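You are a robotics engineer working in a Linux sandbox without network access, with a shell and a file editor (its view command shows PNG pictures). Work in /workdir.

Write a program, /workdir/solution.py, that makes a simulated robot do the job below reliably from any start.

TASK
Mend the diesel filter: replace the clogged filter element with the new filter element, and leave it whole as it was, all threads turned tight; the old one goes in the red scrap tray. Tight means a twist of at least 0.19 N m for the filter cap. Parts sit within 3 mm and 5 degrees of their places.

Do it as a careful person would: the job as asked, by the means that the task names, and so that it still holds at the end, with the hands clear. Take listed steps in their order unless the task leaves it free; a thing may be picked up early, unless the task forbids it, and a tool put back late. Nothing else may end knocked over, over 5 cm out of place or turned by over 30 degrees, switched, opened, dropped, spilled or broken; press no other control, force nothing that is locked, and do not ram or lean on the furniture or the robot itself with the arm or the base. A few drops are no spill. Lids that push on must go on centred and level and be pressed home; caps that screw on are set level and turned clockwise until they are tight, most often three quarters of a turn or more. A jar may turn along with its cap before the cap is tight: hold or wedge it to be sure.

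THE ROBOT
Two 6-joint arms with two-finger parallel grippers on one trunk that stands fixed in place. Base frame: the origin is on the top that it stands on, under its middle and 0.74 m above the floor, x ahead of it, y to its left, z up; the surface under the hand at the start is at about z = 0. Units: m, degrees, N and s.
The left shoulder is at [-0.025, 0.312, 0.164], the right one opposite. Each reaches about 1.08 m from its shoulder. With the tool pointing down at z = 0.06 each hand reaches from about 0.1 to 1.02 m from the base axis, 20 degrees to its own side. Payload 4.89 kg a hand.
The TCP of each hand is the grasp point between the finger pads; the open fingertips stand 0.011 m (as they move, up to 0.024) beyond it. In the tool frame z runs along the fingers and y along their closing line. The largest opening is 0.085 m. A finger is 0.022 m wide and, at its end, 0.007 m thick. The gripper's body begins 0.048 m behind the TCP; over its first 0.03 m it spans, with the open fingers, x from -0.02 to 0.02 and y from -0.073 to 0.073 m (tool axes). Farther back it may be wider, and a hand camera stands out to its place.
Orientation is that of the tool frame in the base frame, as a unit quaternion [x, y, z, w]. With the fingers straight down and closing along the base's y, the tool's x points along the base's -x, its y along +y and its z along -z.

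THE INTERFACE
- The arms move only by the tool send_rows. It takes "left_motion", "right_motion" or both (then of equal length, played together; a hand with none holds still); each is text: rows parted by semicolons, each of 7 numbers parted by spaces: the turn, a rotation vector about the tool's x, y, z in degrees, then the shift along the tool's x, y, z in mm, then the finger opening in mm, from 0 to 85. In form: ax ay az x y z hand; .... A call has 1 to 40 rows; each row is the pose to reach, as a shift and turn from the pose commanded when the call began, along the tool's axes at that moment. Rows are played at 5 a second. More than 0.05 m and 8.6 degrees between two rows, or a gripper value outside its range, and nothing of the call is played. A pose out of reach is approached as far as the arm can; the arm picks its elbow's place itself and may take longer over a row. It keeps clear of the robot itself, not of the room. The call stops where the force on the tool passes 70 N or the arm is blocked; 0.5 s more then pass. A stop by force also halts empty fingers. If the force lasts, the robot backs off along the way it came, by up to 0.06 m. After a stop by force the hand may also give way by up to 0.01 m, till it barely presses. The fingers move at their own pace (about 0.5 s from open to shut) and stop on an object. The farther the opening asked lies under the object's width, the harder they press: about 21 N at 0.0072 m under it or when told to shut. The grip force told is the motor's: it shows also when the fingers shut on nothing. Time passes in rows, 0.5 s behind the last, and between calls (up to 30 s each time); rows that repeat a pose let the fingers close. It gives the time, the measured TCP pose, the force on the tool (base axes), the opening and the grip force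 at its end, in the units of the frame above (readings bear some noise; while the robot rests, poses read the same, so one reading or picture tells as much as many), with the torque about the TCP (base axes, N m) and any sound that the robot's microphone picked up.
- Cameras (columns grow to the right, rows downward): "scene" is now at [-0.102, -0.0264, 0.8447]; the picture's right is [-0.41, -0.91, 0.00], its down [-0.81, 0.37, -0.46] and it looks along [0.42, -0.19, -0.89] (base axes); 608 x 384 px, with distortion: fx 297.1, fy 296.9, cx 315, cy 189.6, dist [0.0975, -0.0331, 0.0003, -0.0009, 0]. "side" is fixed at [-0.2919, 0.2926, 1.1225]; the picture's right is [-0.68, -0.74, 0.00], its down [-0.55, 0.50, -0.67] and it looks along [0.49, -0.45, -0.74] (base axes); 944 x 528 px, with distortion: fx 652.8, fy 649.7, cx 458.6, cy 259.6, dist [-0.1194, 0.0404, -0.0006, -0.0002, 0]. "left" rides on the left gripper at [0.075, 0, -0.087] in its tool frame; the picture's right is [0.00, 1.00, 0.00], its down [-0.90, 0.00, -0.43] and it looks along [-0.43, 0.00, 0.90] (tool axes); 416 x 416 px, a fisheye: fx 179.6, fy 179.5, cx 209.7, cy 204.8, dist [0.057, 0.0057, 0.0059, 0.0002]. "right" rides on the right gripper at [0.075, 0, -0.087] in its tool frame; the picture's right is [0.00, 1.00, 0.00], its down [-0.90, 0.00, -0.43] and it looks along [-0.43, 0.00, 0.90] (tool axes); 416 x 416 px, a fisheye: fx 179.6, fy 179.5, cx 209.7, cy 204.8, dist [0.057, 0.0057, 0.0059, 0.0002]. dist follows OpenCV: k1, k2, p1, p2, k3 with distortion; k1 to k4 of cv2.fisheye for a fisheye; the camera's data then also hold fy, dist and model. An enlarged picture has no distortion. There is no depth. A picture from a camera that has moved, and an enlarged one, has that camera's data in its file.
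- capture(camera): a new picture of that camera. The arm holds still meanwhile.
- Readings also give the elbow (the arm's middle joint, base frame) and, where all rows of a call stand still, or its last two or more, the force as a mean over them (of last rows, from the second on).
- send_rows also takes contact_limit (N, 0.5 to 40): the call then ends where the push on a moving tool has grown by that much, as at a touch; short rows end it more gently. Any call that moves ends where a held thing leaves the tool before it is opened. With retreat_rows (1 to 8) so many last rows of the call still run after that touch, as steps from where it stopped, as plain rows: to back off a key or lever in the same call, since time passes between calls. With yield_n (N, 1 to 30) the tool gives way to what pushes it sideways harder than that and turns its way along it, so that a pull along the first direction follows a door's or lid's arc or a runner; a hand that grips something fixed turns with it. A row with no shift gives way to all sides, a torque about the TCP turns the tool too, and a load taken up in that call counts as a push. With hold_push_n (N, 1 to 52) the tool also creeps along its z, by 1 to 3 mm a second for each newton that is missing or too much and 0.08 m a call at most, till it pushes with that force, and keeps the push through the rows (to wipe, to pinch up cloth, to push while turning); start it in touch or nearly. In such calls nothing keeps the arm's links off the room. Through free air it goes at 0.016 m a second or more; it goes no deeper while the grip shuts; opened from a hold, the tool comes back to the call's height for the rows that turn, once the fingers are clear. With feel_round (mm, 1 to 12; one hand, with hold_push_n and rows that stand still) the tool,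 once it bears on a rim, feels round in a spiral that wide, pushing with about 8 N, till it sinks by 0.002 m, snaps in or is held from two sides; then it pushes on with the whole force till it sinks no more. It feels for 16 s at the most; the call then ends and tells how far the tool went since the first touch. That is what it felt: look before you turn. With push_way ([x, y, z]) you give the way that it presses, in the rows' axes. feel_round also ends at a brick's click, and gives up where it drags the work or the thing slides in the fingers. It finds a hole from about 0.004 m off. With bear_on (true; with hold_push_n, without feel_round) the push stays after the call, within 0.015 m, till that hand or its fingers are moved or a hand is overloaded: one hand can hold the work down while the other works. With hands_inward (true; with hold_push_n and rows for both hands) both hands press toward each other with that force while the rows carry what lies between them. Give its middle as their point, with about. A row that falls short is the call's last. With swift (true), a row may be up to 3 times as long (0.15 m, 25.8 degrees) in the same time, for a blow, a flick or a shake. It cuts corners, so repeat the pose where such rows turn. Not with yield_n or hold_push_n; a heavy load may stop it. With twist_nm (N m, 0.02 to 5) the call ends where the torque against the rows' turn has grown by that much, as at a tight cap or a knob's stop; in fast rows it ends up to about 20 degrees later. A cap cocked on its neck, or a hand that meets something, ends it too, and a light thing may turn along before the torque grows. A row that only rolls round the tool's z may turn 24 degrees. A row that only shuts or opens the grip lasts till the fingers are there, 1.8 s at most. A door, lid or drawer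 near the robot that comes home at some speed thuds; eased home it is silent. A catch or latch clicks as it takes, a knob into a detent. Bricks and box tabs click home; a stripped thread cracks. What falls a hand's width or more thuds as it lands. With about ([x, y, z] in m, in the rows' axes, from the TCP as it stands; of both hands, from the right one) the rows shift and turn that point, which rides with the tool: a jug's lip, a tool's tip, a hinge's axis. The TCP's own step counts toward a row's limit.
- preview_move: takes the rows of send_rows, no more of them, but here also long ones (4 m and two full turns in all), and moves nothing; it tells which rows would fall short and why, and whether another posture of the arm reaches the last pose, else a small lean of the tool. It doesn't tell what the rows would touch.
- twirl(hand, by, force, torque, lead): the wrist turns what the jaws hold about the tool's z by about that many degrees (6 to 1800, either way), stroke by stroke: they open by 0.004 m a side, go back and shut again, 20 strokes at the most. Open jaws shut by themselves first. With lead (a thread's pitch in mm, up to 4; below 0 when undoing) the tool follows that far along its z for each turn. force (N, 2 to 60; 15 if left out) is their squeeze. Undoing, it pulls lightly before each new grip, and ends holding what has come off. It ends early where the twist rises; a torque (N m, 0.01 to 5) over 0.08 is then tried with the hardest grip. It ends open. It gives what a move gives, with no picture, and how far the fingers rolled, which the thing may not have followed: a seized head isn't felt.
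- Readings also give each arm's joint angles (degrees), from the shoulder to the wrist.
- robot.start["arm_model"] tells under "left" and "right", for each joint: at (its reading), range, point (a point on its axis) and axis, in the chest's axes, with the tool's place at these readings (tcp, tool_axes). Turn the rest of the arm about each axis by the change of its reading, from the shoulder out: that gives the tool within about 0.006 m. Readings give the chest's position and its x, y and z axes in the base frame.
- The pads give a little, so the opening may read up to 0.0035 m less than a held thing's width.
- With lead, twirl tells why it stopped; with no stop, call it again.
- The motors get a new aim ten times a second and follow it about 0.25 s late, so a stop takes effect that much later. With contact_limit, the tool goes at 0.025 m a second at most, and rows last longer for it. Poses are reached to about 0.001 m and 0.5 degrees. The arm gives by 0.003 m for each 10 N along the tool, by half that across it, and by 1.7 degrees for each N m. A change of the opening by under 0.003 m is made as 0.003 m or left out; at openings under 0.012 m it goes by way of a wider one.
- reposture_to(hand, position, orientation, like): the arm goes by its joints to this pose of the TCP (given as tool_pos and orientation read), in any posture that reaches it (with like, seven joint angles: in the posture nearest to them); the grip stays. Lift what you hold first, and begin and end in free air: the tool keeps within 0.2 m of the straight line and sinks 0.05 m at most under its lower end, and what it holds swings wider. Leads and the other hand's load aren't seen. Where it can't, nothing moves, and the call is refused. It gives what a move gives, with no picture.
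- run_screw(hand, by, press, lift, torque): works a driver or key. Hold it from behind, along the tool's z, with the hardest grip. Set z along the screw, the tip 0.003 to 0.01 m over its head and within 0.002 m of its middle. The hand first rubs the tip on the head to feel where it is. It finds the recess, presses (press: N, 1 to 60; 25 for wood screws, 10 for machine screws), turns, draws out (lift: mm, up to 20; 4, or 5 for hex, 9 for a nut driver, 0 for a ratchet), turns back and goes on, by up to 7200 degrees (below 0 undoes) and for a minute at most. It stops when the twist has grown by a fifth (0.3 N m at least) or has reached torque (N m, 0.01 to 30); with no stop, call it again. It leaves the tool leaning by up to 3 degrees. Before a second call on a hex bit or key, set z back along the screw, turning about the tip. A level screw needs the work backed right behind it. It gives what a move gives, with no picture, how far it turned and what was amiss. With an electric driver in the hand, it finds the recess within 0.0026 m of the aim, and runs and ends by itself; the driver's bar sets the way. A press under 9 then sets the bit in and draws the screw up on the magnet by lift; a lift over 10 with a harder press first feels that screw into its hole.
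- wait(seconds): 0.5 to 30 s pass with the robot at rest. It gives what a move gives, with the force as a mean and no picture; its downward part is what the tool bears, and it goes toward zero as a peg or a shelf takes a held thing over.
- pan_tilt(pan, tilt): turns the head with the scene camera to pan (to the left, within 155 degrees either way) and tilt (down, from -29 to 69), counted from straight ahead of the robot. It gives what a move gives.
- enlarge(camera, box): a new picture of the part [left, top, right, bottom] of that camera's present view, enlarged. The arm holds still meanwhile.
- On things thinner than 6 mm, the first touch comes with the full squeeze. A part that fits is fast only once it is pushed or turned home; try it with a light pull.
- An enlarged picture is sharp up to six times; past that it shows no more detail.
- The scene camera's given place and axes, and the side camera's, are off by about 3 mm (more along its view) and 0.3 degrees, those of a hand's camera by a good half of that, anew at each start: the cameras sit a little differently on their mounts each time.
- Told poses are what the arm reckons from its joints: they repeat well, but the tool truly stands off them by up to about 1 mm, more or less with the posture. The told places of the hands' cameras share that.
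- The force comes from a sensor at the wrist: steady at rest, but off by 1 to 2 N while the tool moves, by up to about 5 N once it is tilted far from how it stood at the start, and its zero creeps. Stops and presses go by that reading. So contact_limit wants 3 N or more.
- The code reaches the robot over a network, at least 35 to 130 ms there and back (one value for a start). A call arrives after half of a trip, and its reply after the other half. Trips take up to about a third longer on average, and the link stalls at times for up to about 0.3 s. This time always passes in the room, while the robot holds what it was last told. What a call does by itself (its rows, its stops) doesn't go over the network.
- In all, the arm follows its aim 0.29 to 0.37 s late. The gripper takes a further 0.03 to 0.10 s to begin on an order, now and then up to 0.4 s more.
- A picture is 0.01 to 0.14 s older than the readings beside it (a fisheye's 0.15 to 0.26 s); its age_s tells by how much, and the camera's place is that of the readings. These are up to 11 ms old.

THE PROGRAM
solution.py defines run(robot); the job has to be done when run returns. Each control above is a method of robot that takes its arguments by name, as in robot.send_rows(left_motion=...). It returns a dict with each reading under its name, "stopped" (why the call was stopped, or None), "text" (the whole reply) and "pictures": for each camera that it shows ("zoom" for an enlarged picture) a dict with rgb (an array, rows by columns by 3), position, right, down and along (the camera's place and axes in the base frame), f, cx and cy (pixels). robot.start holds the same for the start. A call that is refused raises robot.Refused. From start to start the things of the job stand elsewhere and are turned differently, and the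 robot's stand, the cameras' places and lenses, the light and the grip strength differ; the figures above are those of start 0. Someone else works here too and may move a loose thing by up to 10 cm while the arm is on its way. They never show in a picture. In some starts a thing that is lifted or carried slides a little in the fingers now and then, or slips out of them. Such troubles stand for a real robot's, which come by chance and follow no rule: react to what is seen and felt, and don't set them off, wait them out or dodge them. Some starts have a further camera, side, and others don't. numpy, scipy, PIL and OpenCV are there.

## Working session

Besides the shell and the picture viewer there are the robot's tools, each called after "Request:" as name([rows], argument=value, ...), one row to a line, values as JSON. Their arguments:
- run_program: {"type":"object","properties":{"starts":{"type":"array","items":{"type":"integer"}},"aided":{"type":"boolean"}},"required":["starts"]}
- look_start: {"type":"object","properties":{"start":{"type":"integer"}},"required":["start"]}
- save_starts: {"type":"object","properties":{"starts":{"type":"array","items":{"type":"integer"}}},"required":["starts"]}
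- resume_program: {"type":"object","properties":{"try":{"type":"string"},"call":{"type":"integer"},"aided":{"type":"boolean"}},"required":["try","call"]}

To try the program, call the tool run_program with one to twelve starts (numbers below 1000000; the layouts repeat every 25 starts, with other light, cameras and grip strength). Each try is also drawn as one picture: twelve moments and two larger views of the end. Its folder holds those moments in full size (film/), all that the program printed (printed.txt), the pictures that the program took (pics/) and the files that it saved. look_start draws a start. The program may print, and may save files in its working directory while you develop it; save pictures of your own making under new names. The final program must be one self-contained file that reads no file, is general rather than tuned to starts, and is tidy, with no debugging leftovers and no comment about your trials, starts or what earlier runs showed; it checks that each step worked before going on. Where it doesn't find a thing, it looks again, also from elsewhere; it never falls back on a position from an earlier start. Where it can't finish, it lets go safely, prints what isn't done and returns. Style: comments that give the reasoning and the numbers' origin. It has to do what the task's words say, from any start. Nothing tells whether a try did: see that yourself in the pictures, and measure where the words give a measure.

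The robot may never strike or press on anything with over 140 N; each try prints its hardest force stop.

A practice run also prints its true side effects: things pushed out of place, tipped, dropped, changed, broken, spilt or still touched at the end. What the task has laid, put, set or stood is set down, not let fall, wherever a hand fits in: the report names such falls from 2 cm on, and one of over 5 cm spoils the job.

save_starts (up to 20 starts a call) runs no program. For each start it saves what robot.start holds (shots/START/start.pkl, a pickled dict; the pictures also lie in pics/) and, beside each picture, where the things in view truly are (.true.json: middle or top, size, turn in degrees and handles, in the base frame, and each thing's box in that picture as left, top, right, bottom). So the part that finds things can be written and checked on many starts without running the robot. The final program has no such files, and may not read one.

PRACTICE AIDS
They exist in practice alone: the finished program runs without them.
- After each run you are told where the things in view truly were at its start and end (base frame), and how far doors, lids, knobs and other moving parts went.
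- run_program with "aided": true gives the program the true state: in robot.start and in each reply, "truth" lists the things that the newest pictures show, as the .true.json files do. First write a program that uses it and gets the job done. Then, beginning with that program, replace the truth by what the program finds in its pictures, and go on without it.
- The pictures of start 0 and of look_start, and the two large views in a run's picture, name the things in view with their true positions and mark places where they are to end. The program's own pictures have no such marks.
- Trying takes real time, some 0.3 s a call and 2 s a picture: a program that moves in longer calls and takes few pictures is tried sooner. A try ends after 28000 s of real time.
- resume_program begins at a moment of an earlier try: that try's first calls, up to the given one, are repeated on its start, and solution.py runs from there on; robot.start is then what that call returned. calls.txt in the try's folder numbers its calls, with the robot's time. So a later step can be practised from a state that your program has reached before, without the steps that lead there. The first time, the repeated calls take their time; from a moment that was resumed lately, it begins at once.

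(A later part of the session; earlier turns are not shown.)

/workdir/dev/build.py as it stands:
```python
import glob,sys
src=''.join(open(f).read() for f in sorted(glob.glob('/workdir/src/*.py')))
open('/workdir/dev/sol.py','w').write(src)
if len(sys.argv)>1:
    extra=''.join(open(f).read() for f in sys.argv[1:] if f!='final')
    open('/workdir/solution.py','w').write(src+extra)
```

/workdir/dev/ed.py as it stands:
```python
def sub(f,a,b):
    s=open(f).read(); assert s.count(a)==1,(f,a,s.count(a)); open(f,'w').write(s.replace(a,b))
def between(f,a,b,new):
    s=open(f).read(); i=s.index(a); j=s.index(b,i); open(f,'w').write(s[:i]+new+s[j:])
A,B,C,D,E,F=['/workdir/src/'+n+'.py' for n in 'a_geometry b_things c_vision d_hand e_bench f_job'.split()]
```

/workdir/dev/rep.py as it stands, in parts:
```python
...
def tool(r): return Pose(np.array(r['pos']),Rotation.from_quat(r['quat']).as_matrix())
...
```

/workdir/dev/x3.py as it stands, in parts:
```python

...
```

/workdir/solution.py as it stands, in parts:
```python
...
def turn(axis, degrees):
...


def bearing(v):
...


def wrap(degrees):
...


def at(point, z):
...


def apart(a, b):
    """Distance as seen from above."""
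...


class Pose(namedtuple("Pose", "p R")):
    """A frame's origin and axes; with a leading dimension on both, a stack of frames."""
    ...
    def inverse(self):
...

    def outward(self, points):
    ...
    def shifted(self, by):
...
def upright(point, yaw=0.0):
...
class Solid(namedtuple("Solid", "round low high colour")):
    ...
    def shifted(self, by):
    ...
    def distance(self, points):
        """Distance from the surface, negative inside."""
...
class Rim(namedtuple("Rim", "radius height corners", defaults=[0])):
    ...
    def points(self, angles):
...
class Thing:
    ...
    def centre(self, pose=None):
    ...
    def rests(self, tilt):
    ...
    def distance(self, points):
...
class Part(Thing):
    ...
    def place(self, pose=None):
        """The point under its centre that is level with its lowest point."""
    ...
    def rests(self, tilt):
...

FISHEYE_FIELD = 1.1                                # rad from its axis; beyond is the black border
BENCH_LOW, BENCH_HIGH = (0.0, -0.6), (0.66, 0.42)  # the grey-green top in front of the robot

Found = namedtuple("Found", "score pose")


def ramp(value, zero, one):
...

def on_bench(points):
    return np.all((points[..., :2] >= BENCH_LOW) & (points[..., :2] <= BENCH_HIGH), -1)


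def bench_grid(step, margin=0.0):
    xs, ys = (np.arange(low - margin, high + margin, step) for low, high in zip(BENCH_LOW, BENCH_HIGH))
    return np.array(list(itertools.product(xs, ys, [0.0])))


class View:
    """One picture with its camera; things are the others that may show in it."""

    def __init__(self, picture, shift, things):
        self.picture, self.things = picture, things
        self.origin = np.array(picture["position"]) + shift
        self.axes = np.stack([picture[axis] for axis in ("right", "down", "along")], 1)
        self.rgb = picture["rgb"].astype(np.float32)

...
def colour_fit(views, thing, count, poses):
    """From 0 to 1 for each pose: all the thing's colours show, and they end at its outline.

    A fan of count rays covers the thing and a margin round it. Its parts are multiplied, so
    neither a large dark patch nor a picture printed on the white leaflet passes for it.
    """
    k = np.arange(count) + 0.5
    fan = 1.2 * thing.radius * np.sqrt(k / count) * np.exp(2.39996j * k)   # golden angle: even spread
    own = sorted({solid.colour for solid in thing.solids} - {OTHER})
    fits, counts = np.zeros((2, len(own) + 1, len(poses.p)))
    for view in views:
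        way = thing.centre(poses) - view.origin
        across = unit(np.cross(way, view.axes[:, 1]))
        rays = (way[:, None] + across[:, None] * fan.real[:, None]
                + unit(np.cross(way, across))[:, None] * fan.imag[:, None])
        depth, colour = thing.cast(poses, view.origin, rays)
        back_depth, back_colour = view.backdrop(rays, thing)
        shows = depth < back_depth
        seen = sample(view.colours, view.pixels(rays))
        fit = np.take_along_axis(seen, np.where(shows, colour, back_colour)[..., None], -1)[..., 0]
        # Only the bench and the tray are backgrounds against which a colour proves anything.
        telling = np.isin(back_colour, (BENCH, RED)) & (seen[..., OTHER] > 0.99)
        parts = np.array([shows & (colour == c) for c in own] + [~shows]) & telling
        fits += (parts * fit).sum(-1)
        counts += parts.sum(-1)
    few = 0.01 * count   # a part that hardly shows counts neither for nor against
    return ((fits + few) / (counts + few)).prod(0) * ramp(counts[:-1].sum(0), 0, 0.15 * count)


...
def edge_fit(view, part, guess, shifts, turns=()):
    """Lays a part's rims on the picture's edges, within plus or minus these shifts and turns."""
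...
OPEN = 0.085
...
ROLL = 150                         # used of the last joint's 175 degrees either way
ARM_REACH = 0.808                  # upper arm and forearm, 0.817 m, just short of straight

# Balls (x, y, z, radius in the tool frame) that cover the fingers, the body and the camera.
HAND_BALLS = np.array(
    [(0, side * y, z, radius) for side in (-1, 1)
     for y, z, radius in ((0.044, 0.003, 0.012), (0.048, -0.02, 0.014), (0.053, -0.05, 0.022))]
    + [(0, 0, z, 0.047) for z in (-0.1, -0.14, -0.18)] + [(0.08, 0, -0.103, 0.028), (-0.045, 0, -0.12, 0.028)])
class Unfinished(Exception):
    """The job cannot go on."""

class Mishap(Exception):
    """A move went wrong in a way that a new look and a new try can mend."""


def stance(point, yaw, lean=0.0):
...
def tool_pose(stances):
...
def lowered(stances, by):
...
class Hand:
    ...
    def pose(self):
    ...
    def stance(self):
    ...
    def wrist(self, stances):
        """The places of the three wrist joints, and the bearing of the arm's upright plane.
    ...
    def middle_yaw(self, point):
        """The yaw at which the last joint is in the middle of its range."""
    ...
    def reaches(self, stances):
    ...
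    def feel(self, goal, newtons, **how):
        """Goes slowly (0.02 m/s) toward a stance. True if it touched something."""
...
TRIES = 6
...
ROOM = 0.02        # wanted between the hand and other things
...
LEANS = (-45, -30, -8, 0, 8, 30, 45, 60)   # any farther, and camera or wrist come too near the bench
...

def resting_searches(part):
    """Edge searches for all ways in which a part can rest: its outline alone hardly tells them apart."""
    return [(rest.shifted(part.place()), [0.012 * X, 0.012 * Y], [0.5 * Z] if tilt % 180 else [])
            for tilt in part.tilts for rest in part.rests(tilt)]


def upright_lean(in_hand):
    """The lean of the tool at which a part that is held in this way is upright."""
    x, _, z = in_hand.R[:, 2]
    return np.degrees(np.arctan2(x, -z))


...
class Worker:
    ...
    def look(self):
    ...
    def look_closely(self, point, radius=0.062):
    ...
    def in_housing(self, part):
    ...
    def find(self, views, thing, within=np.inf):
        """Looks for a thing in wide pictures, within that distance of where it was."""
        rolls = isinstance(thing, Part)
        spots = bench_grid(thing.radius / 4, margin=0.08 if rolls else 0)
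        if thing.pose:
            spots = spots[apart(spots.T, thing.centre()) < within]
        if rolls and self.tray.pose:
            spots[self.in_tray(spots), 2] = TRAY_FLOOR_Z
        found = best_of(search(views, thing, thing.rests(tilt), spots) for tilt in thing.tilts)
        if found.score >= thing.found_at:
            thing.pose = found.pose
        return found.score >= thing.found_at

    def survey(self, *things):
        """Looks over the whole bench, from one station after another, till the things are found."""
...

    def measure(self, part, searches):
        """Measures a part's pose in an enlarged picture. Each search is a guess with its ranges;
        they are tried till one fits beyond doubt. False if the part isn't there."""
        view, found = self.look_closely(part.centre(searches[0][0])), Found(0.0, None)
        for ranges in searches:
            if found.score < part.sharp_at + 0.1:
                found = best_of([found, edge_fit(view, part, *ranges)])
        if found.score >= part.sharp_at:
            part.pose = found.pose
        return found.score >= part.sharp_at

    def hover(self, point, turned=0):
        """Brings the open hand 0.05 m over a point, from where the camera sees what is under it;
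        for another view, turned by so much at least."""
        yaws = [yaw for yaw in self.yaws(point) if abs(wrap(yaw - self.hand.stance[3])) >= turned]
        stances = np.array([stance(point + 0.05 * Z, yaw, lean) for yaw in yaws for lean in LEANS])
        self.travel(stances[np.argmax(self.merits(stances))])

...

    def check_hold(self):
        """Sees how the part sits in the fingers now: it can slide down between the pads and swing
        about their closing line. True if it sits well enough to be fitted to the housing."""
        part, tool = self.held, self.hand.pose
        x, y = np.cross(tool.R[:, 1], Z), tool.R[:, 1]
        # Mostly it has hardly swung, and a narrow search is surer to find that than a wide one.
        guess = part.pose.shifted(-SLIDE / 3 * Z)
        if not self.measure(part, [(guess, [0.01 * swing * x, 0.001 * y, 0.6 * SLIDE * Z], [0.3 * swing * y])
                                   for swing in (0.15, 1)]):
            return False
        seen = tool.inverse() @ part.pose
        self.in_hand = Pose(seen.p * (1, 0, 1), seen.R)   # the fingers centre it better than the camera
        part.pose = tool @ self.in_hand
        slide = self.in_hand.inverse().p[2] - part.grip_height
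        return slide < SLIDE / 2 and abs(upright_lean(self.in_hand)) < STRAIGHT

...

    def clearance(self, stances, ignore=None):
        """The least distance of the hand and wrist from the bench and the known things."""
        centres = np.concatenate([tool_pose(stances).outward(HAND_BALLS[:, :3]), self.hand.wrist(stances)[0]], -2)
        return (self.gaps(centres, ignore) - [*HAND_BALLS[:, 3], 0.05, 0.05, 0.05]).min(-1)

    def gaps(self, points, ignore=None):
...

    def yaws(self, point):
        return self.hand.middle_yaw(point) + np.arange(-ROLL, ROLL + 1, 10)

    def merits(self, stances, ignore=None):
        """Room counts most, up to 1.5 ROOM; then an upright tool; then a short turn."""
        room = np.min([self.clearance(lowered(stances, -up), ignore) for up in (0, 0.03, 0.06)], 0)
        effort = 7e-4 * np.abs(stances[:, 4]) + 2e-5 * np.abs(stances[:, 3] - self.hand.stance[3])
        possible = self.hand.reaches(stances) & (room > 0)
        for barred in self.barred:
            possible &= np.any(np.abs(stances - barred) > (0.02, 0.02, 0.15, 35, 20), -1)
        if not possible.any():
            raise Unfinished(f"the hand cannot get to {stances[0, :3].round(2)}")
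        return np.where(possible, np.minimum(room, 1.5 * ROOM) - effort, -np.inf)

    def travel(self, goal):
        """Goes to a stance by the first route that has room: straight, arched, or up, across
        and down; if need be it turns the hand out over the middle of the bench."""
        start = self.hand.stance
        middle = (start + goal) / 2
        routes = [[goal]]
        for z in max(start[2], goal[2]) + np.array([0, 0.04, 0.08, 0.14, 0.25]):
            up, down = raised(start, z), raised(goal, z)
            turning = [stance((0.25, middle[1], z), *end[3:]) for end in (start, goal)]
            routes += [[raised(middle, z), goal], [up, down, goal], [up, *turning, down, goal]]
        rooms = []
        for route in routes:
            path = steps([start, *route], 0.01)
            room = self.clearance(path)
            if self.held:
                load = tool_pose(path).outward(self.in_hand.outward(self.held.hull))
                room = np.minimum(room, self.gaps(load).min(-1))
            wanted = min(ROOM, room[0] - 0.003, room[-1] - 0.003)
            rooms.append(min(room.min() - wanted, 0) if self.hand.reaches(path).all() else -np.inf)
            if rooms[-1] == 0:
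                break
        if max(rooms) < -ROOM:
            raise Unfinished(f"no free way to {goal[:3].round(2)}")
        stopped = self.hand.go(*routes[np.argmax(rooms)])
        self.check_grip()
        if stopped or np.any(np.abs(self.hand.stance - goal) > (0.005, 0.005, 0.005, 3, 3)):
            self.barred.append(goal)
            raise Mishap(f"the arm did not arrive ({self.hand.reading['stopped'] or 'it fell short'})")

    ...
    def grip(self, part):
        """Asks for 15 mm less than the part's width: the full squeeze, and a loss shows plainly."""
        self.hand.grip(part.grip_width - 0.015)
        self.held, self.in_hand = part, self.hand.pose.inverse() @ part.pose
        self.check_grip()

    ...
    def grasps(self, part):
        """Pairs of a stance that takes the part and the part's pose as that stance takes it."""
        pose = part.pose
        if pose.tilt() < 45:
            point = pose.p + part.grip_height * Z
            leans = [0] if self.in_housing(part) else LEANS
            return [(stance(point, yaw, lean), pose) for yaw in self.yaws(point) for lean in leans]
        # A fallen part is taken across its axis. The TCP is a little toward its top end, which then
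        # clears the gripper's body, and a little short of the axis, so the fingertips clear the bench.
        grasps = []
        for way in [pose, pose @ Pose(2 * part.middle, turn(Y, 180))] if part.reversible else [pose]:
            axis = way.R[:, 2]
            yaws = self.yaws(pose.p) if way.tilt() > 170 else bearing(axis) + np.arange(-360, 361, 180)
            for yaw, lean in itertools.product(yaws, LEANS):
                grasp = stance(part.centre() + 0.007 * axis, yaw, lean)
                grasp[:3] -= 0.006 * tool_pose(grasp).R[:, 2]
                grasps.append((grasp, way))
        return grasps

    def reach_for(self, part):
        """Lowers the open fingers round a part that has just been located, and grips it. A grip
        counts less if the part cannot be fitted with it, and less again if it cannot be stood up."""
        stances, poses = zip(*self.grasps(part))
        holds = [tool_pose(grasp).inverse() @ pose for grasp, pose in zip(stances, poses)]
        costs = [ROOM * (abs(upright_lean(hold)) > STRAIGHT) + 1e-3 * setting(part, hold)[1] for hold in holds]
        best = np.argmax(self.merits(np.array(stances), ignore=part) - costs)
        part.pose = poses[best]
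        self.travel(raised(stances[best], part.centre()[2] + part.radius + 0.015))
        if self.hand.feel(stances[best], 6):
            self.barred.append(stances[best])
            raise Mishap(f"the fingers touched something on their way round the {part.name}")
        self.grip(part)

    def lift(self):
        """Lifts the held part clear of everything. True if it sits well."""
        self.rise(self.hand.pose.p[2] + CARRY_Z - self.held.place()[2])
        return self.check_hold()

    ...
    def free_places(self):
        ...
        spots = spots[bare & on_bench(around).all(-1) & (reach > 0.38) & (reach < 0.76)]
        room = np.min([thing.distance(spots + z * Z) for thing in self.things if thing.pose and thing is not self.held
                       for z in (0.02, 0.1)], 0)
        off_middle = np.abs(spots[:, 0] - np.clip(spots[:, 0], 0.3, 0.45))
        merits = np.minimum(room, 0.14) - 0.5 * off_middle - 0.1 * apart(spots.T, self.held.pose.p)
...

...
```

View /workdir/view/a.png

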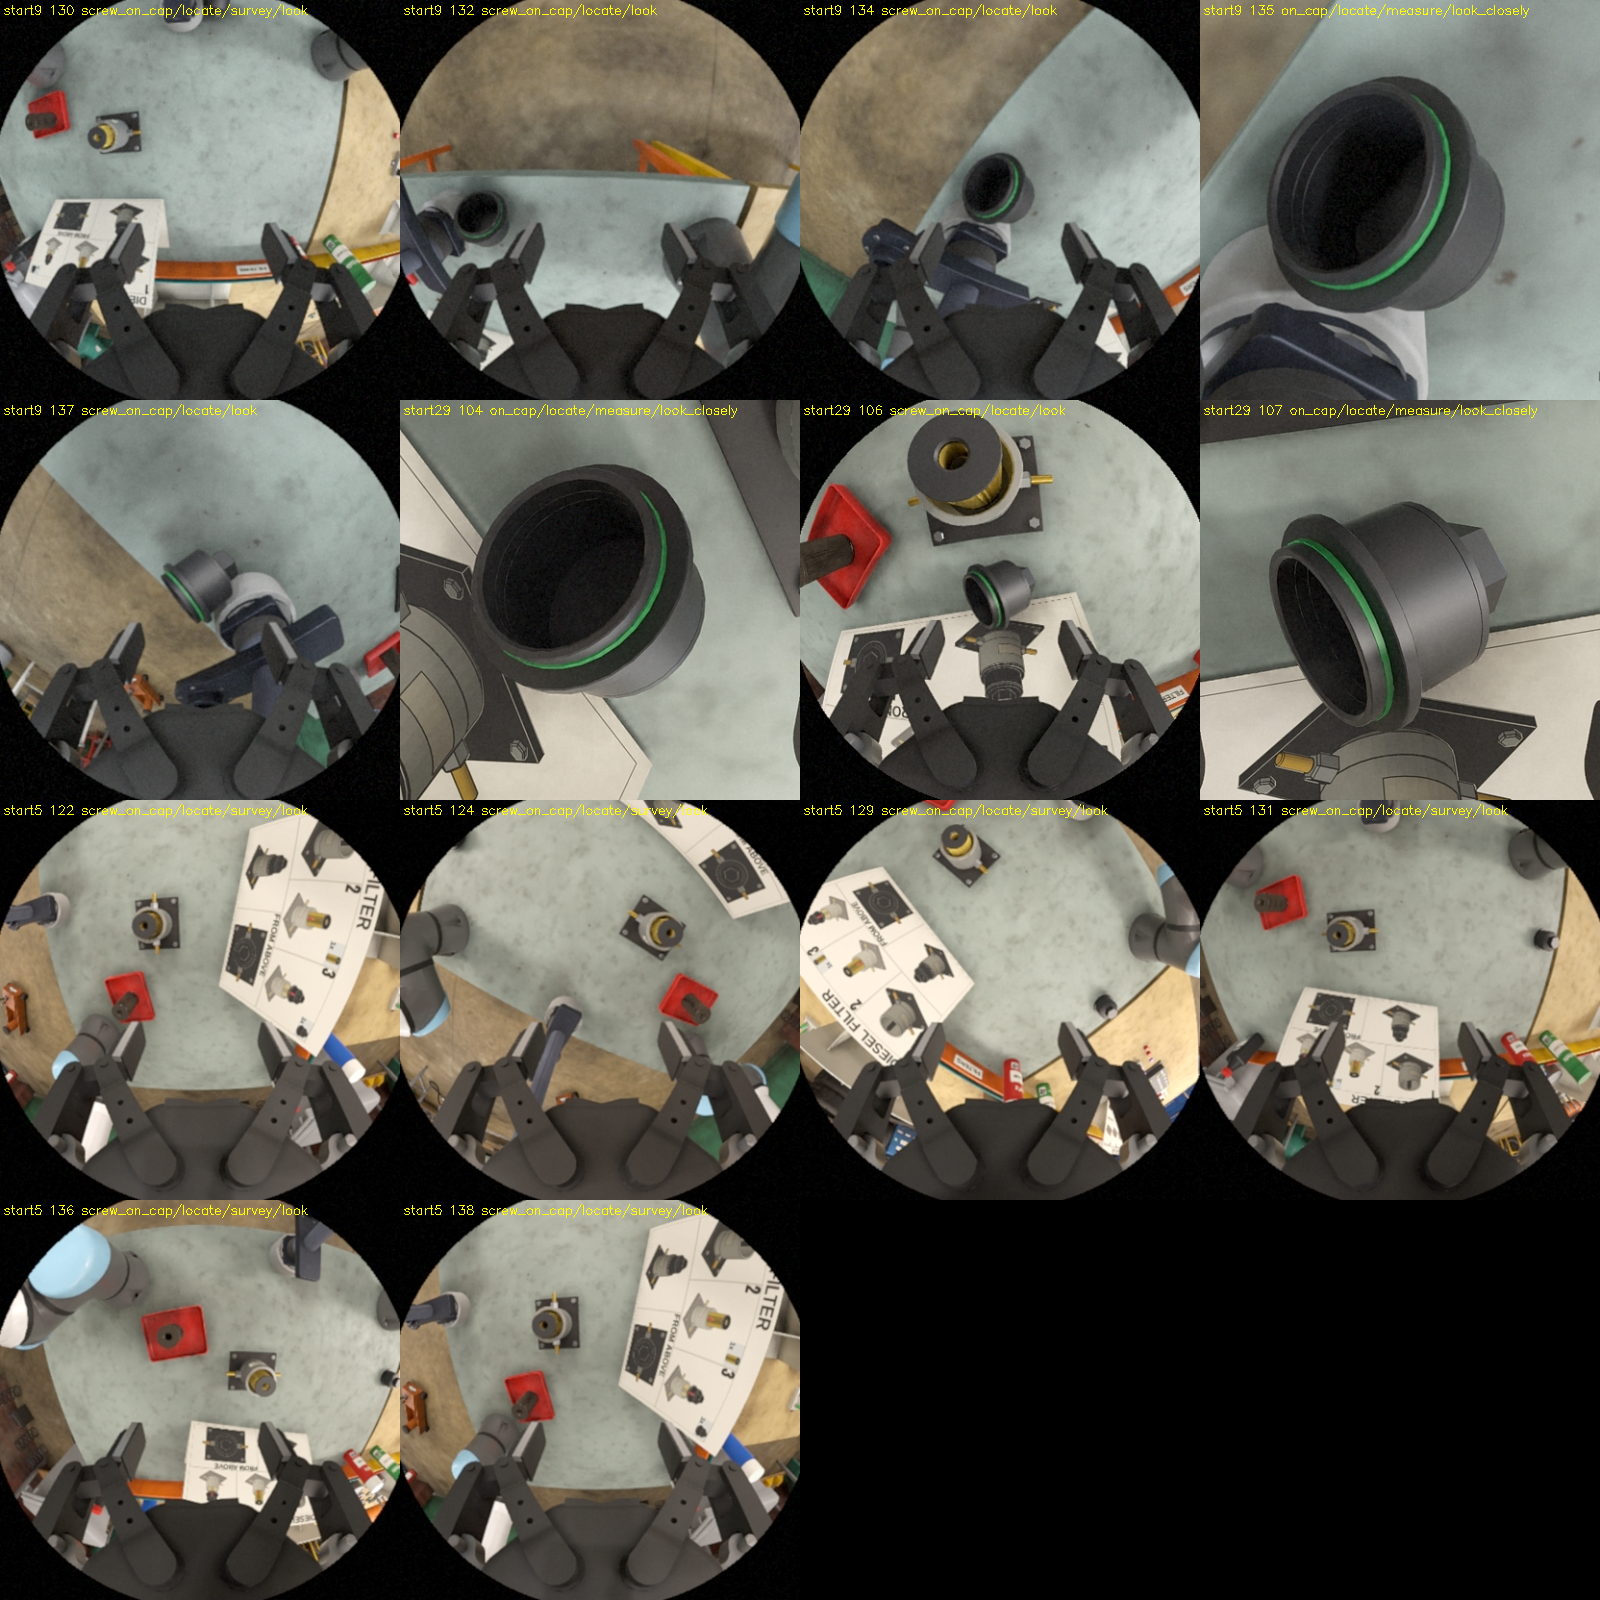

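```bash
cd /workdir && PYTHONPATH=dev python3 - <<'EOF'
from ed import *
between(C,"FISHEYE_FIELD = 1.1","Found = ",'''FISHEYE_FIELD = 1.1                       # rad from its axis; beyond is the black border
BENCH_TOP = (0.0, -0.6), (0.66, 0.42)     # corners of what is grey-green top wherever the robot stands
WHOLE_TOP = (-0.03, -0.6), (0.74, 0.53)   # and of all that a part can roll to

''')
between(C,"def on_bench(","class View",'''def on_bench(points):
    low, high = BENCH_TOP
    return np.all((points[..., :2] >= low) & (points[..., :2] <= high), -1)


def bench_grid(step, corners=BENCH_TOP):
    xs, ys = (np.arange(low, high, step) for low, high in zip(*corners))
    return np.array(list(itertools.product(xs, ys, [0.0])))


''')
sub(C,'''    return ((fits + few) / (counts + few)).prod(0) * ramp(counts[:-1].sum(0), 0, 0.15 * count)
''','''    in_view = ramp(np.minimum(counts[:-1].sum(0), counts[-1]), 0, 0.15 * count)
    return ((fits + few) / (counts + few)).prod(0) * in_view
''')
sub(E,"margin=0.08 if rolls else 0)","WHOLE_TOP if rolls else BENCH_TOP)")
between(E,"    def measure(","    def hover(",'''    def measure(self, part, searches):
        """Measures a part's pose in an enlarged picture; False if it isn't there. Each search is a
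        guess with its ranges, the likeliest first, so a later one has to fit clearly better."""
        view, best = self.look_closely(part.centre(searches[0][0])), Found(0.0, None)
        for ranges in searches:
            found = edge_fit(view, part, *ranges)
            if found.score > max(best.score + 0.03, part.sharp_at):
                best = found
            if best.score > part.sharp_at + 0.1:   # beyond doubt
                break
        part.pose = best.pose or part.pose
        return best.pose is not None

''')
between(E,"def resting_searches(","def upright_lean(",'''def resting_searches(part):
    """Edge searches for all ways in which a part can rest, as its outline hardly tells them apart;
    the last is for one that is propped up on something."""
    flat = [(rest.shifted(part.place()), [0.012 * X, 0.012 * Y], [0.5 * Z] if tilt % 180 else [])
            for tilt in part.tilts for rest in part.rests(tilt)]
    return [*flat, (part.pose.shifted(0.008 * Z), 0.012 * np.eye(3), 0.35 * part.pose.R.T[:2])]


''')
between(E,"    def clearance(","    def yaws(",'''    def room_at(self, points, ignore=None):
        """The distance from the nearest known thing."""
        others = [thing for thing in self.things if thing.pose and thing not in (self.held, ignore)]
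        return np.min([thing.distance(points) for thing in others], 0)

    def clearances(self, stances, ignore=None):
        """How far each ball of the hand and the wrist stays from the bench and the known things."""
        centres = np.concatenate([tool_pose(stances).outward(HAND_BALLS[:, :3]), self.hand.wrist(stances)[0]], -2)
        return np.minimum(self.room_at(centres, ignore), centres[..., 2]) - [*HAND_BALLS[:, 3], *3 * [WRIST_RADIUS]]

''')
sub(D,"just short of straight\n","just short of straight\nWRIST_RADIUS = 0.05\n")
sub(D,'''# Balls (x, y, z, radius in the tool frame) that cover the fingers, the body and the camera.
''','''# Balls (x, y, z, radius in the tool frame) that cover the fingers, gripping and open, the body
# and the camera.
''')
sub(D,"((0.044, 0.003, 0.012), ","((0.031, 0.012, 0.008), (0.044, 0.003, 0.012), ")
between(E,"    def merits(","    def travel(",'''    def merits(self, stances, ignore=None):
        """Room counts most, up to 1.5 ROOM; then an upright tool; then a short turn."""
        room = np.min([self.clearances(lowered(stances, -up), ignore) for up in (0, 0.03, 0.06)], 0)
        lack = np.linalg.norm(np.maximum(1.5 * ROOM - room, 0), axis=-1)
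        effort = 7e-4 * np.abs(stances[:, 4]) + 2e-5 * np.abs(stances[:, 3] - self.hand.stance[3])
        possible = self.hand.reaches(stances) & (room.min(-1) > 0)
        for barred in self.barred:
            possible &= np.any(np.abs(stances - barred) > (0.02, 0.02, 0.15, 35, 20), -1)
        if not possible.any():
            raise NoRoom(f"the hand cannot get to {stances[0, :3].round(2)}")
        return np.where(possible, -lack - effort, -np.inf)

''')
sub(D,'''class Mishap(''','''class NoRoom(Unfinished):
    """The hand cannot get to a place."""


class Mishap(''')
sub(E,"room = self.clearance(path)","room = self.clearances(path).min(-1)")
sub(E,"self.gaps(load).min(-1)","self.room_at(load).min(-1)")
sub(E,'raise Unfinished(f"no free way','raise NoRoom(f"no free way')
sub(E,"for z in max(start[2], goal[2]) + np.array([0, 0.04, 0.08, 0.14, 0.25]):","for z in [*max(start[2], goal[2]) + np.array([0, 0.04, 0.08, 0.14, 0.25]), min(start[2], goal[2]) + 0.02]:")
sub(E,'''        room = np.min([thing.distance(spots + z * Z) for thing in self.things if thing.pose and thing is not self.held
                       for z in (0.02, 0.1)], 0)
''','''        room = np.min([self.room_at(spots + z * Z) for z in (0.02, 0.1)], 0)
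''')
sub(E,'''        seen = tool.inverse() @ part.pose
        self.in_hand = Pose(seen.p * (1, 0, 1), seen.R)   # the fingers centre it better than the camera
        part.pose = tool @ self.in_hand
''','''        self.in_hand = between_pads(tool, part.pose)
        part.pose = tool @ self.in_hand
''')
sub(E,"part, self.hand.pose.inverse() @ part.pose","part, between_pads(self.hand.pose, part.pose)")
sub(E,"tool_pose(grasp).inverse() @ pose for","between_pads(tool_pose(grasp), pose) for")
sub(E,'''def upright_lean(''','''def between_pads(tool, pose):
    """A gripped part's pose in the tool frame: the flat pads centre its axis between them."""
    p, R = tool.inverse() @ pose
    squaring = Rotation.align_vectors(R[:, 2] * (1, 0, 1), R[:, 2])[0]
    return Pose(p * (1, 0, 1), squaring.as_matrix() @ R)


def upright_lean(''')
sub(E,"point = pose.p + part.grip_height * Z","point = pose.p + part.grip_height * pose.R[:, 2]")
sub(E,'''        best = np.argmax(self.merits(np.array(stances), ignore=part) - costs)
''','''        try:
            best = np.argmax(self.merits(np.array(stances), ignore=part) - costs)
        except NoRoom:
            if self.in_housing(part):
                raise
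            self.draw_clear(part)
            raise Mishap(f"there was no room for the fingers beside the {part.name}") from None
''')
sub(E,'''    def lift(self):''','''    def draw_clear(self, part):
        """Draws a part 0.04 m away from what it has rolled against. One open finger goes down just
        behind its top; the other one keeps it from rolling on."""
        ways = turn(Z, np.arange(0, 360, 15)) @ X
        way = ways[np.argmax(self.room_at(part.centre() + 0.05 * ways, ignore=part))]
        over = part.centre() + (OPEN - part.grip_width + 0.005) / 2 * way + 0.025 * Z
        self.hover(over, bearing(way) + np.arange(-270, 271, 180))
        self.hand.feel(lowered(self.hand.stance, 0.05), 4)
        self.hand.feel(self.hand.stance + stance(0.04 * way, 0), 6)

    def lift(self):''')
between(E,"    def hover(","    def check_hold(",'''    def hover(self, point, yaws):
        """Brings the open hand 0.05 m over a point, from where the camera sees what is under it."""
        stances = np.array([stance(point + 0.05 * Z, yaw, lean) for yaw in yaws for lean in LEANS])
        self.travel(stances[np.argmax(self.merits(stances))])

    def locate(self, part):
        """Goes over a part and measures where it is now, wherever it has been moved or has fallen."""
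        if apart(part.centre(), self.housing.pose.p) < 0.05:
            guess = upright(at(self.housing.pose.p, np.mean(part.housing_z)))
            top = at(guess.p, part.housing_z[1] + part.size[2])
            for turned in (0, 60):
                self.hover(top, self.yaws(top, turned))
                if self.measure(part, [(guess, np.diag([0.004, 0.004, 0.008]))]):
                    return
            if not self.find([self.look()], part, within=0.2):
                self.survey(part)
        for attempt in range(2 * TRIES):
            top, seen = at(part.centre(), part.size[2]), False
            with suppress(NoRoom):
                self.hover(top, self.yaws(top, turned=60 if attempt > 3 else 0))
                seen = self.find([self.look()], part, within=0.15)
            if not seen:
                self.survey(part)
            elif apart(part.centre(), top) < 0.02 and self.measure(part, resting_searches(part)):
                # A fallen part has stopped rolling when two measurements agree.
                if part.pose.tilt() < 45 or apart(part.centre(), top) < 0.003:
                    return
        raise Unfinished(f"the {part.name} could not be located")

''')
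between(E,"    def yaws(","    def merits(",'''    def yaws(self, point, turned=0):
        """The yaws that the hand can have there; for a new view, turned by so much at least."""
        yaws = self.hand.middle_yaw(point) + np.arange(-ROLL, ROLL + 1, 10)
        return yaws[np.abs(wrap(yaws - self.hand.stance[3])) >= turned]

''')
EOF
cat > dev/p.py <<'EOF'

SEED=0; TILT=True
PATS=['take_off_cap/lift/rise','take_off_cap/set_aside/put/carry_over/travel','screw_on_cap/fit/put/carry_over/travel','take_off_cap/set_aside/put/travel']
EOF
python3 dev/build.py dev/harness.py dev/x3.py dev/p.py; python3 -m pyflakes solution.py 2>&1 | head
```

```text
python3.13: No module named pyflakes
```

Request:
run_program(starts=[29,5,9,16], aided=true)

```text
start 29: the program ran to its end; ended at 230 s after 116 calls; force stops 0; side effects: none; picture: runs/026_start29/film.png
truly, at the start (base frame, m): new filter element middle [0.237, 0.093, 0.043], turned -14.0 degrees; filter cap middle [0.31, -0.18, 0.111], turned -90.0 degrees; red scrap tray top [0.336, -0.394, 0.004], turned -56.0 degrees; sealed diesel additive bottle middle [0.7, -0.68, 0.11], turned -70.0 degrees; leaflet middle [0.556, -0.277, 0.133], turned -86.0 degrees; scrap tray middle [0.336, -0.394, 0.013], turned -56.0 degrees
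truly, at the end (base frame, m): new filter element middle [0.31, -0.181, 0.073], turned -17.0 degrees; filter cap middle [0.421, 0.059, 0.034], turned 25.0 degrees; clogged filter element middle [0.336, -0.398, 0.047], turned -98.0 degrees; red scrap tray top [0.336, -0.394, 0.004], turned -56.0 degrees; leaflet middle [0.556, -0.277, 0.133], turned -86.0 degrees; brake cleaner can middle [0.69, 0.37, 0.108], turned -112.0 degrees
Trying again: the new element is not in the fingers.
Stopped: the hand cannot get to [ 0.31 -0.18  0.13]. Not done: screwing the cap tight; taking the hand away.

start 5: the program ran to its end; ended at 236 s after 104 calls; force stops 0; side effects: none; picture: runs/026_start5/film.png
truly, at the start (base frame, m): new filter element middle [0.089, -0.033, 0.043], turned -173.0 degrees; filter cap middle [0.31, -0.08, 0.111], turned -90.0 degrees; red scrap tray top [0.209, -0.284, 0.004], turned -82.0 degrees; leaflet middle [0.598, -0.06, 0.133], turned -100.0 degrees; sealed diesel additive bottle middle [0.7, -0.58, 0.11], turned -70.0 degrees; scrap tray middle [0.209, -0.284, 0.013], turned -82.0 degrees
truly, at the end (base frame, m): new filter element middle [0.311, -0.08, 0.073], turned -174.0 degrees; filter cap middle [0.389, 0.12, 0.034], turned 35.0 degrees; clogged filter element middle [0.209, -0.29, 0.047], turned -108.0 degrees; red scrap tray top [0.209, -0.284, 0.004], turned -82.0 degrees; leaflet middle [0.598, -0.06, 0.133], turned -100.0 degrees
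Stopped: the hand cannot get to [ 0.31 -0.08  0.12]. Not done: screwing the cap tight; taking the hand away.

start 9: the program ran to its end; ended at 271 s after 129 calls; force stops 0; side effects: none; picture: runs/026_start9/film.png
truly, at the start (base frame, m): new filter element middle [0.243, -0.046, 0.043], turned 33.0 degrees; filter cap middle [0.31, -0.18, 0.111], turned -90.0 degrees; red scrap tray top [0.225, -0.421, 0.004], turned -86.0 degrees; scrap tray middle [0.225, -0.421, 0.013], turned -86.0 degrees; leaflet middle [0.608, -0.273, 0.133], turned -89.0 degrees; sealed diesel additive bottle middle [0.7, -0.68, 0.11], turned -70.0 degrees
truly, at the end (base frame, m): new filter element middle [0.31, -0.18, 0.073], turned 31.0 degrees; filter cap middle [0.299, 0.061, 0.034], turned 34.0 degrees; clogged filter element middle [0.237, -0.416, 0.047], turned -118.0 degrees; red scrap tray top [0.225, -0.421, 0.004], turned -86.0 degrees
Trying again: the arm did not arrive (it fell short).
Stopped: the hand cannot get to [ 0.31 -0.18  0.12]. Not done: screwing the cap tight; taking the hand away.

start 16: the program ran to its end; ended at 383 s after 150 calls; force stops 0; side effects: none; picture: runs/026_start16/film.png
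truly, at the start (base frame, m): new filter element middle [0.205, -0.148, 0.043], turned 150.0 degrees; filter cap middle [0.31, -0.18, 0.111], turned -90.0 degrees; red scrap tray top [0.286, -0.436, 0.004], turned -64.0 degrees; scrap tray middle [0.286, -0.436, 0.013], turned -64.0 degrees; leaflet middle [0.493, -0.302, 0.133], turned -92.0 degrees; sealed diesel additive bottle middle [0.7, -0.68, 0.11], turned -70.0 degrees
truly, at the end (base frame, m): new filter element middle [0.309, -0.18, 0.073], turned 147.0 degrees; filter cap middle [0.42, 0.24, 0.034], turned 149.0 degrees; clogged filter element middle [0.283, -0.437, 0.047], turned -92.0 degrees; red scrap tray top [0.286, -0.436, 0.004], turned -64.0 degrees; brake cleaner can middle [0.69, 0.37, 0.108], turned -112.0 degrees
INJECTED in take_off_cap/set_aside/put/carry_over/travel
Trying again: the filter cap is not in the fingers.
Stopped: the hand cannot get to [ 0.31 -0.18  0.12]. Not done: screwing the cap tight; taking the hand away.
```

```bash
cd /workdir && PYTHONPATH=dev python3 - <<'EOF'
from ed import *
sub(D,'''# Balls (x, y, z, radius in the tool frame) that cover the fingers, gripping and open, the body
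# and the camera.
''','''# Balls (x, y, z, radius in the tool frame) that cover the open fingers, the body and the camera.
''')
sub(D,"((0.031, 0.012, 0.008), (0.044, 0.003, 0.012), ","((0.044, 0.003, 0.012), ")
between(E,"    def clearances(","    def yaws(",'''    def clearances(self, stances, taking=None):
        """How far each ball of the hand and the wrist stays from the bench and the known things.
        For taking a part, two more lie where the fingertips close, so that they pinch nothing else."""
        tips = [(0, side * (taking.grip_width / 2 + 0.006), 0.012, 0.008) for side in (-1, 1) if taking]
        balls = np.array([*HAND_BALLS, *tips])
        centres = np.concatenate([tool_pose(stances).outward(balls[:, :3]), self.hand.wrist(stances)[0]], -2)
        return np.minimum(self.room_at(centres, ignore=taking), centres[..., 2]) - [*balls[:, 3], *WRIST_RADII]

''')
sub(D,"WRIST_RADIUS = 0.05\n","WRIST_RADII = (0.05, 0.05, 0.05)\n")
sub(E,"def merits(self, stances, ignore=None)","def merits(self, stances, taking=None)")
sub(E,"lowered(stances, -up), ignore)","lowered(stances, -up), taking)")
sub(E,"np.array(stances), ignore=part)","np.array(stances), taking=part)")
EOF
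python3 dev/build.py dev/harness.py dev/x3.py dev/p.py
```

```text
(no output)
```

Request:
run_program(starts=[29,5,9,16,33,34,35,36,37,39,40,41], aided=true)

```text
start 29: the program ran to its end; ended at 668 s after 263 calls; force stops 0; side effects: none; picture: runs/027_start29/film.png
truly, at the start (base frame, m): new filter element middle [0.237, 0.093, 0.043], turned -14.0 degrees; filter cap middle [0.31, -0.18, 0.111], turned -90.0 degrees; red scrap tray top [0.336, -0.394, 0.004], turned -56.0 degrees; sealed diesel additive bottle middle [0.7, -0.68, 0.11], turned -70.0 degrees; leaflet middle [0.556, -0.277, 0.133], turned -86.0 degrees; scrap tray middle [0.336, -0.394, 0.013], turned -56.0 degrees
truly, at the end (base frame, m): new filter element middle [0.31, -0.181, 0.073], turned -19.0 degrees; filter cap middle [0.31, -0.18, 0.118], turned 30.0 degrees; clogged filter element middle [0.334, -0.396, 0.047], turned -101.0 degrees; red scrap tray top [0.336, -0.394, 0.004], turned -56.0 degrees; leaflet middle [0.556, -0.277, 0.133], turned -86.0 degrees; scrap tray middle [0.336, -0.394, 0.013], turned -56.0 degrees
INJECTED in screw_on_cap/fit/put/carry_over/travel
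Trying again: the filter cap is not in the fingers.
Trying again: there was no room for the fingers beside the filter cap.
Trying again: the filter cap is not in the fingers.
Trying again: the filter cap is not in the fingers.
Trying again: the filter cap is not in the fingers.
Trying again: the filter cap is not in the fingers.
Stopped: too many tries. Not done: screwing the cap tight; taking the hand away.

start 5: the program ran to its end; ended at 599 s after 176 calls; force stops 0; side effects: none; picture: runs/027_start5/film.png
truly, at the start (base frame, m): new filter element middle [0.089, -0.033, 0.043], turned -173.0 degrees; filter cap middle [0.31, -0.08, 0.111], turned -90.0 degrees; red scrap tray top [0.209, -0.284, 0.004], turned -82.0 degrees; leaflet middle [0.598, -0.06, 0.133], turned -100.0 degrees; sealed diesel additive bottle middle [0.7, -0.58, 0.11], turned -70.0 degrees; scrap tray middle [0.209, -0.284, 0.013], turned -82.0 degrees
truly, at the end (base frame, m): new filter element middle [0.31, -0.08, 0.073], turned -173.0 degrees; filter cap middle [0.549, 0.362, 0.032], turned 38.0 degrees; clogged filter element middle [0.208, -0.288, 0.047], turned -108.0 degrees; red scrap tray top [0.209, -0.284, 0.004], turned -82.0 degrees; leaflet middle [0.598, -0.06, 0.133], turned -100.0 degrees
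INJECTED in screw_on_cap/fit/put/carry_over/travel
Trying again: the filter cap is not in the fingers.
Stopped: the filter cap could not be located. Not done: screwing the cap tight; taking the hand away.

start 9: the program ran to its end; ended at 485 s after 227 calls; force stops 0; side effects: none; picture: runs/027_start9/film.png
truly, at the start (base frame, m): new filter element middle [0.243, -0.046, 0.043], turned 33.0 degrees; filter cap middle [0.31, -0.18, 0.111], turned -90.0 degrees; red scrap tray top [0.225, -0.421, 0.004], turned -86.0 degrees; scrap tray middle [0.225, -0.421, 0.013], turned -86.0 degrees; leaflet middle [0.608, -0.273, 0.133], turned -89.0 degrees; sealed diesel additive bottle middle [0.7, -0.68, 0.11], turned -70.0 degrees
truly, at the end (base frame, m): new filter element middle [0.309, -0.18, 0.073], turned 34.0 degrees; filter cap middle [0.31, -0.18, 0.111], turned -110.0 degrees; clogged filter element middle [0.239, -0.418, 0.047], turned -139.0 degrees; red scrap tray top [0.225, -0.421, 0.004], turned -86.0 degrees
Trying again: the arm did not arrive (it fell short).
Trying again: the new element is not in the fingers.
INJECTED in screw_on_cap/fit/put/carry_over/travel
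Trying again: the filter cap is not in the fingers.
The cap is home, tightened with 0.51 N m.
The filter is mended.

start 16: the program ran to its end; ended at 182 s after 68 calls; force stops 0; side effects: none; picture: runs/027_start16/film.png
truly, at the start (base frame, m): new filter element middle [0.205, -0.148, 0.043], turned 150.0 degrees; filter cap middle [0.31, -0.18, 0.111], turned -90.0 degrees; red scrap tray top [0.286, -0.436, 0.004], turned -64.0 degrees; scrap tray middle [0.286, -0.436, 0.013], turned -64.0 degrees; leaflet middle [0.493, -0.302, 0.133], turned -92.0 degrees; sealed diesel additive bottle middle [0.7, -0.68, 0.11], turned -70.0 degrees
truly, at the end (base frame, m): new filter element middle [0.205, -0.148, 0.043], turned 150.0 degrees; filter cap middle [0.734, 0.452, 0.031], turned 176.0 degrees; clogged filter element middle [0.31, -0.18, 0.073], turned -90.0 degrees; red scrap tray top [0.286, -0.436, 0.004], turned -64.0 degrees
INJECTED in take_off_cap/set_aside/put/carry_over/travel
Trying again: the filter cap is not in the fingers.
Trying again: the arm did not arrive (it fell short).
Trying again: the arm did not arrive (it fell short).
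Stopped: row 1 steps farther than a row can; nothing moved. Not done: taking off the cap; putting the clogged element in the scrap tray; fitting the new element; screwing the cap tight; taking the hand away.

start 33: the program ran to its end; ended at 442 s after 211 calls; force stops 0; side effects: none; picture: runs/027_start33/film.png
truly, at the start (base frame, m): new filter element middle [0.237, -0.046, 0.043], turned 90.0 degrees; filter cap middle [0.31, -0.18, 0.111], turned -90.0 degrees; red scrap tray top [0.359, -0.363, 0.004], turned -103.0 degrees; scrap tray middle [0.359, -0.363, 0.013], turned -103.0 degrees; sealed diesel additive bottle middle [0.7, -0.68, 0.11], turned -70.0 degrees; leaflet middle [0.605, -0.224, 0.133], turned -83.0 degrees
truly, at the end (base frame, m): new filter element middle [0.31, -0.18, 0.073], turned 88.0 degrees; filter cap middle [0.31, -0.18, 0.111], turned 102.0 degrees; clogged filter element middle [0.359, -0.368, 0.047], turned -95.0 degrees; red scrap tray top [0.359, -0.363, 0.004], turned -103.0 degrees
INJECTED in screw_on_cap/fit/put/carry_over/travel
Trying again: the filter cap is not in the fingers.
Trying again: the filter cap is not in the fingers.
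Trying again: the filter cap is not in the fingers.
The cap is home, tightened with 0.46 N m.
The filter is mended.

start 34: the program ran to its end; ended at 469 s after 215 calls; force stops 0; side effects: none; picture: runs/027_start34/film.png
truly, at the start (base frame, m): new filter element middle [0.243, -0.046, 0.043], turned 33.0 degrees; filter cap middle [0.31, -0.18, 0.111], turned -90.0 degrees; red scrap tray top [0.225, -0.421, 0.004], turned -86.0 degrees; sealed diesel additive bottle middle [0.7, -0.68, 0.11], turned -70.0 degrees; leaflet middle [0.608, -0.273, 0.133], turned -89.0 degrees
truly, at the end (base frame, m): new filter element middle [0.309, -0.18, 0.073], turned 30.0 degrees; filter cap middle [0.31, -0.18, 0.111], turned 7.0 degrees; clogged filter element middle [0.238, -0.418, 0.047], turned -110.0 degrees; red scrap tray top [0.225, -0.421, 0.004], turned -86.0 degrees
INJECTED in take_off_cap/set_aside/put/travel
Trying again: the filter cap is not in the fingers.
Trying again: the arm did not arrive (it fell short).
The cap is home, tightened with 0.50 N m.
The filter is mended.

start 35: the program ran to its end; ended at 435 s after 198 calls; force stops 0; side effects: none; picture: runs/027_start35/film.png
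truly, at the start (base frame, m): new filter element middle [0.381, 0.193, 0.043], turned 125.0 degrees; filter cap middle [0.31, -0.08, 0.111], turned -90.0 degrees; red scrap tray top [0.347, -0.271, 0.004], turned -124.0 degrees; sealed diesel additive bottle middle [0.7, -0.58, 0.11], turned -70.0 degrees; leaflet middle [0.624, -0.068, 0.133], turned -97.0 degrees; silicone can middle [0.88, -0.45, 0.108], turned 69.0 degrees; brake cleaner can middle [0.69, 0.47, 0.108], turned -112.0 degrees
truly, at the end (base frame, m): new filter element middle [0.31, -0.08, 0.073], turned 120.0 degrees; filter cap middle [0.31, -0.08, 0.111], turned -170.0 degrees; clogged filter element middle [0.349, -0.274, 0.047], turned -98.0 degrees; red scrap tray top [0.347, -0.271, 0.004], turned -124.0 degrees; leaflet middle [0.624, -0.068, 0.133], turned -97.0 degrees
INJECTED in take_off_cap/set_aside/put/carry_over/travel
Trying again: the filter cap is not in the fingers.
The cap is home, tightened with 0.53 N m.
The filter is mended.

start 36: the program ran to its end; ended at 289 s after 152 calls; force stops 0; side effects: none; picture: runs/027_start36/film.png
truly, at the start (base frame, m): new filter element middle [0.421, -0.157, 0.043], turned -161.0 degrees; filter cap middle [0.31, -0.18, 0.111], turned -90.0 degrees; red scrap tray top [0.314, -0.381, 0.004], turned -73.0 degrees; scrap tray middle [0.314, -0.381, 0.013], turned -73.0 degrees; leaflet middle [0.602, -0.243, 0.133], turned -98.0 degrees; sealed diesel additive bottle middle [0.7, -0.68, 0.11], turned -70.0 degrees
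truly, at the end (base frame, m): new filter element middle [0.31, -0.18, 0.073], turned -160.0 degrees; filter cap middle [0.31, -0.18, 0.111], turned 28.0 degrees; clogged filter element middle [0.315, -0.385, 0.047], turned -98.0 degrees; red scrap tray top [0.314, -0.381, 0.004], turned -73.0 degrees
INJECTED in take_off_cap/set_aside/put/carry_over/travel
Trying again: the filter cap is not in the fingers.
The cap is home, tightened with 0.59 N m.
The filter is mended.

start 37: the program ran to its end; ended at 427 s after 197 calls; force stops 0; side effects: none; picture: runs/027_start37/film.png
truly, at the start (base frame, m): new filter element middle [0.193, -0.1, 0.043], turned 65.0 degrees; filter cap middle [0.31, -0.08, 0.111], turned -90.0 degrees; red scrap tray top [0.187, -0.244, 0.004], turned -93.0 degrees; leaflet middle [0.635, -0.13, 0.133], turned -89.0 degrees; sealed diesel additive bottle middle [0.7, -0.58, 0.11], turned -70.0 degrees; scrap tray middle [0.187, -0.244, 0.013], turned -93.0 degrees
truly, at the end (base frame, m): new filter element middle [0.31, -0.081, 0.073], turned 66.0 degrees; filter cap middle [0.31, -0.08, 0.111], turned 40.0 degrees; clogged filter element middle [0.188, -0.251, 0.047], turned -109.0 degrees; red scrap tray top [0.187, -0.244, 0.004], turned -93.0 degrees; leaflet middle [0.635, -0.13, 0.133], turned -89.0 degrees
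INJECTED in take_off_cap/set_aside/put/carry_over/travel
Trying again: the filter cap is not in the fingers.
The cap is home, tightened with 0.54 N m.
The filter is mended.

start 39: the program ran to its end; ended at 431 s after 189 calls; force stops 0; side effects: none; picture: runs/027_start39/film.png
truly, at the start (base frame, m): new filter element middle [0.298, -0.009, 0.043], turned 109.0 degrees; filter cap middle [0.31, -0.18, 0.111], turned -90.0 degrees; red scrap tray top [0.168, -0.27, 0.004], turned -65.0 degrees; leaflet middle [0.526, -0.269, 0.133], turned -99.0 degrees; sealed diesel additive bottle middle [0.7, -0.68, 0.11], turned -70.0 degrees
truly, at the end (base frame, m): new filter element middle [0.311, -0.18, 0.073], turned 108.0 degrees; filter cap middle [0.31, -0.18, 0.111], turned 121.0 degrees; clogged filter element middle [0.166, -0.268, 0.047], turned -94.0 degrees; red scrap tray top [0.168, -0.27, 0.004], turned -65.0 degrees
INJECTED in take_off_cap/set_aside/put/carry_over/travel
Trying again: the filter cap is not in the fingers.
The cap is home, tightened with 0.48 N m.
The filter is mended.

start 40: the program ran to its end; ended at 442 s after 210 calls; force stops 0; side effects: none; picture: runs/027_start40/film.png
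truly, at the start (base frame, m): new filter element middle [0.207, 0.155, 0.043], turned -126.0 degrees; filter cap middle [0.31, -0.08, 0.111], turned -90.0 degrees; red scrap tray top [0.403, -0.272, 0.004], turned -56.0 degrees; sealed diesel additive bottle middle [0.7, -0.58, 0.11], turned -70.0 degrees; leaflet middle [0.647, -0.125, 0.133], turned -93.0 degrees; silicone can middle [0.88, -0.45, 0.108], turned 69.0 degrees; scrap tray middle [0.403, -0.272, 0.013], turned -56.0 degrees
truly, at the end (base frame, m): new filter element middle [0.309, -0.08, 0.073], turned -130.0 degrees; filter cap middle [0.31, -0.08, 0.111], turned -22.0 degrees; clogged filter element middle [0.402, -0.276, 0.047], turned -94.0 degrees; red scrap tray top [0.403, -0.272, 0.004], turned -56.0 degrees; leaflet middle [0.647, -0.125, 0.133], turned -93.0 degrees
INJECTED in screw_on_cap/fit/put/carry_over/travel
Trying again: the filter cap is not in the fingers.
The cap is home, tightened with 0.52 N m.
The filter is mended.

start 41: the program ran to its end; ended at 367 s after 190 calls; force stops 0; side effects: none; picture: runs/027_start41/film.png
truly, at the start (base frame, m): new filter element middle [0.205, -0.148, 0.043], turned 150.0 degrees; filter cap middle [0.31, -0.18, 0.111], turned -90.0 degrees; red scrap tray top [0.286, -0.436, 0.004], turned -64.0 degrees; leaflet middle [0.493, -0.302, 0.133], turned -92.0 degrees; scrap tray middle [0.286, -0.436, 0.013], turned -64.0 degrees; sealed diesel additive bottle middle [0.7, -0.68, 0.11], turned -70.0 degrees
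truly, at the end (base frame, m): new filter element middle [0.31, -0.18, 0.073], turned 149.0 degrees; filter cap middle [0.31, -0.18, 0.111], turned -29.0 degrees; clogged filter element middle [0.295, -0.434, 0.047], turned -108.0 degrees; red scrap tray top [0.286, -0.436, 0.004], turned -64.0 degrees
INJECTED in take_off_cap/lift/rise
Trying again: the filter cap is not in the fingers.
Trying again: the clogged element is not in the fingers.
The cap is home, tightened with 0.75 N m.
The filter is mended.
```

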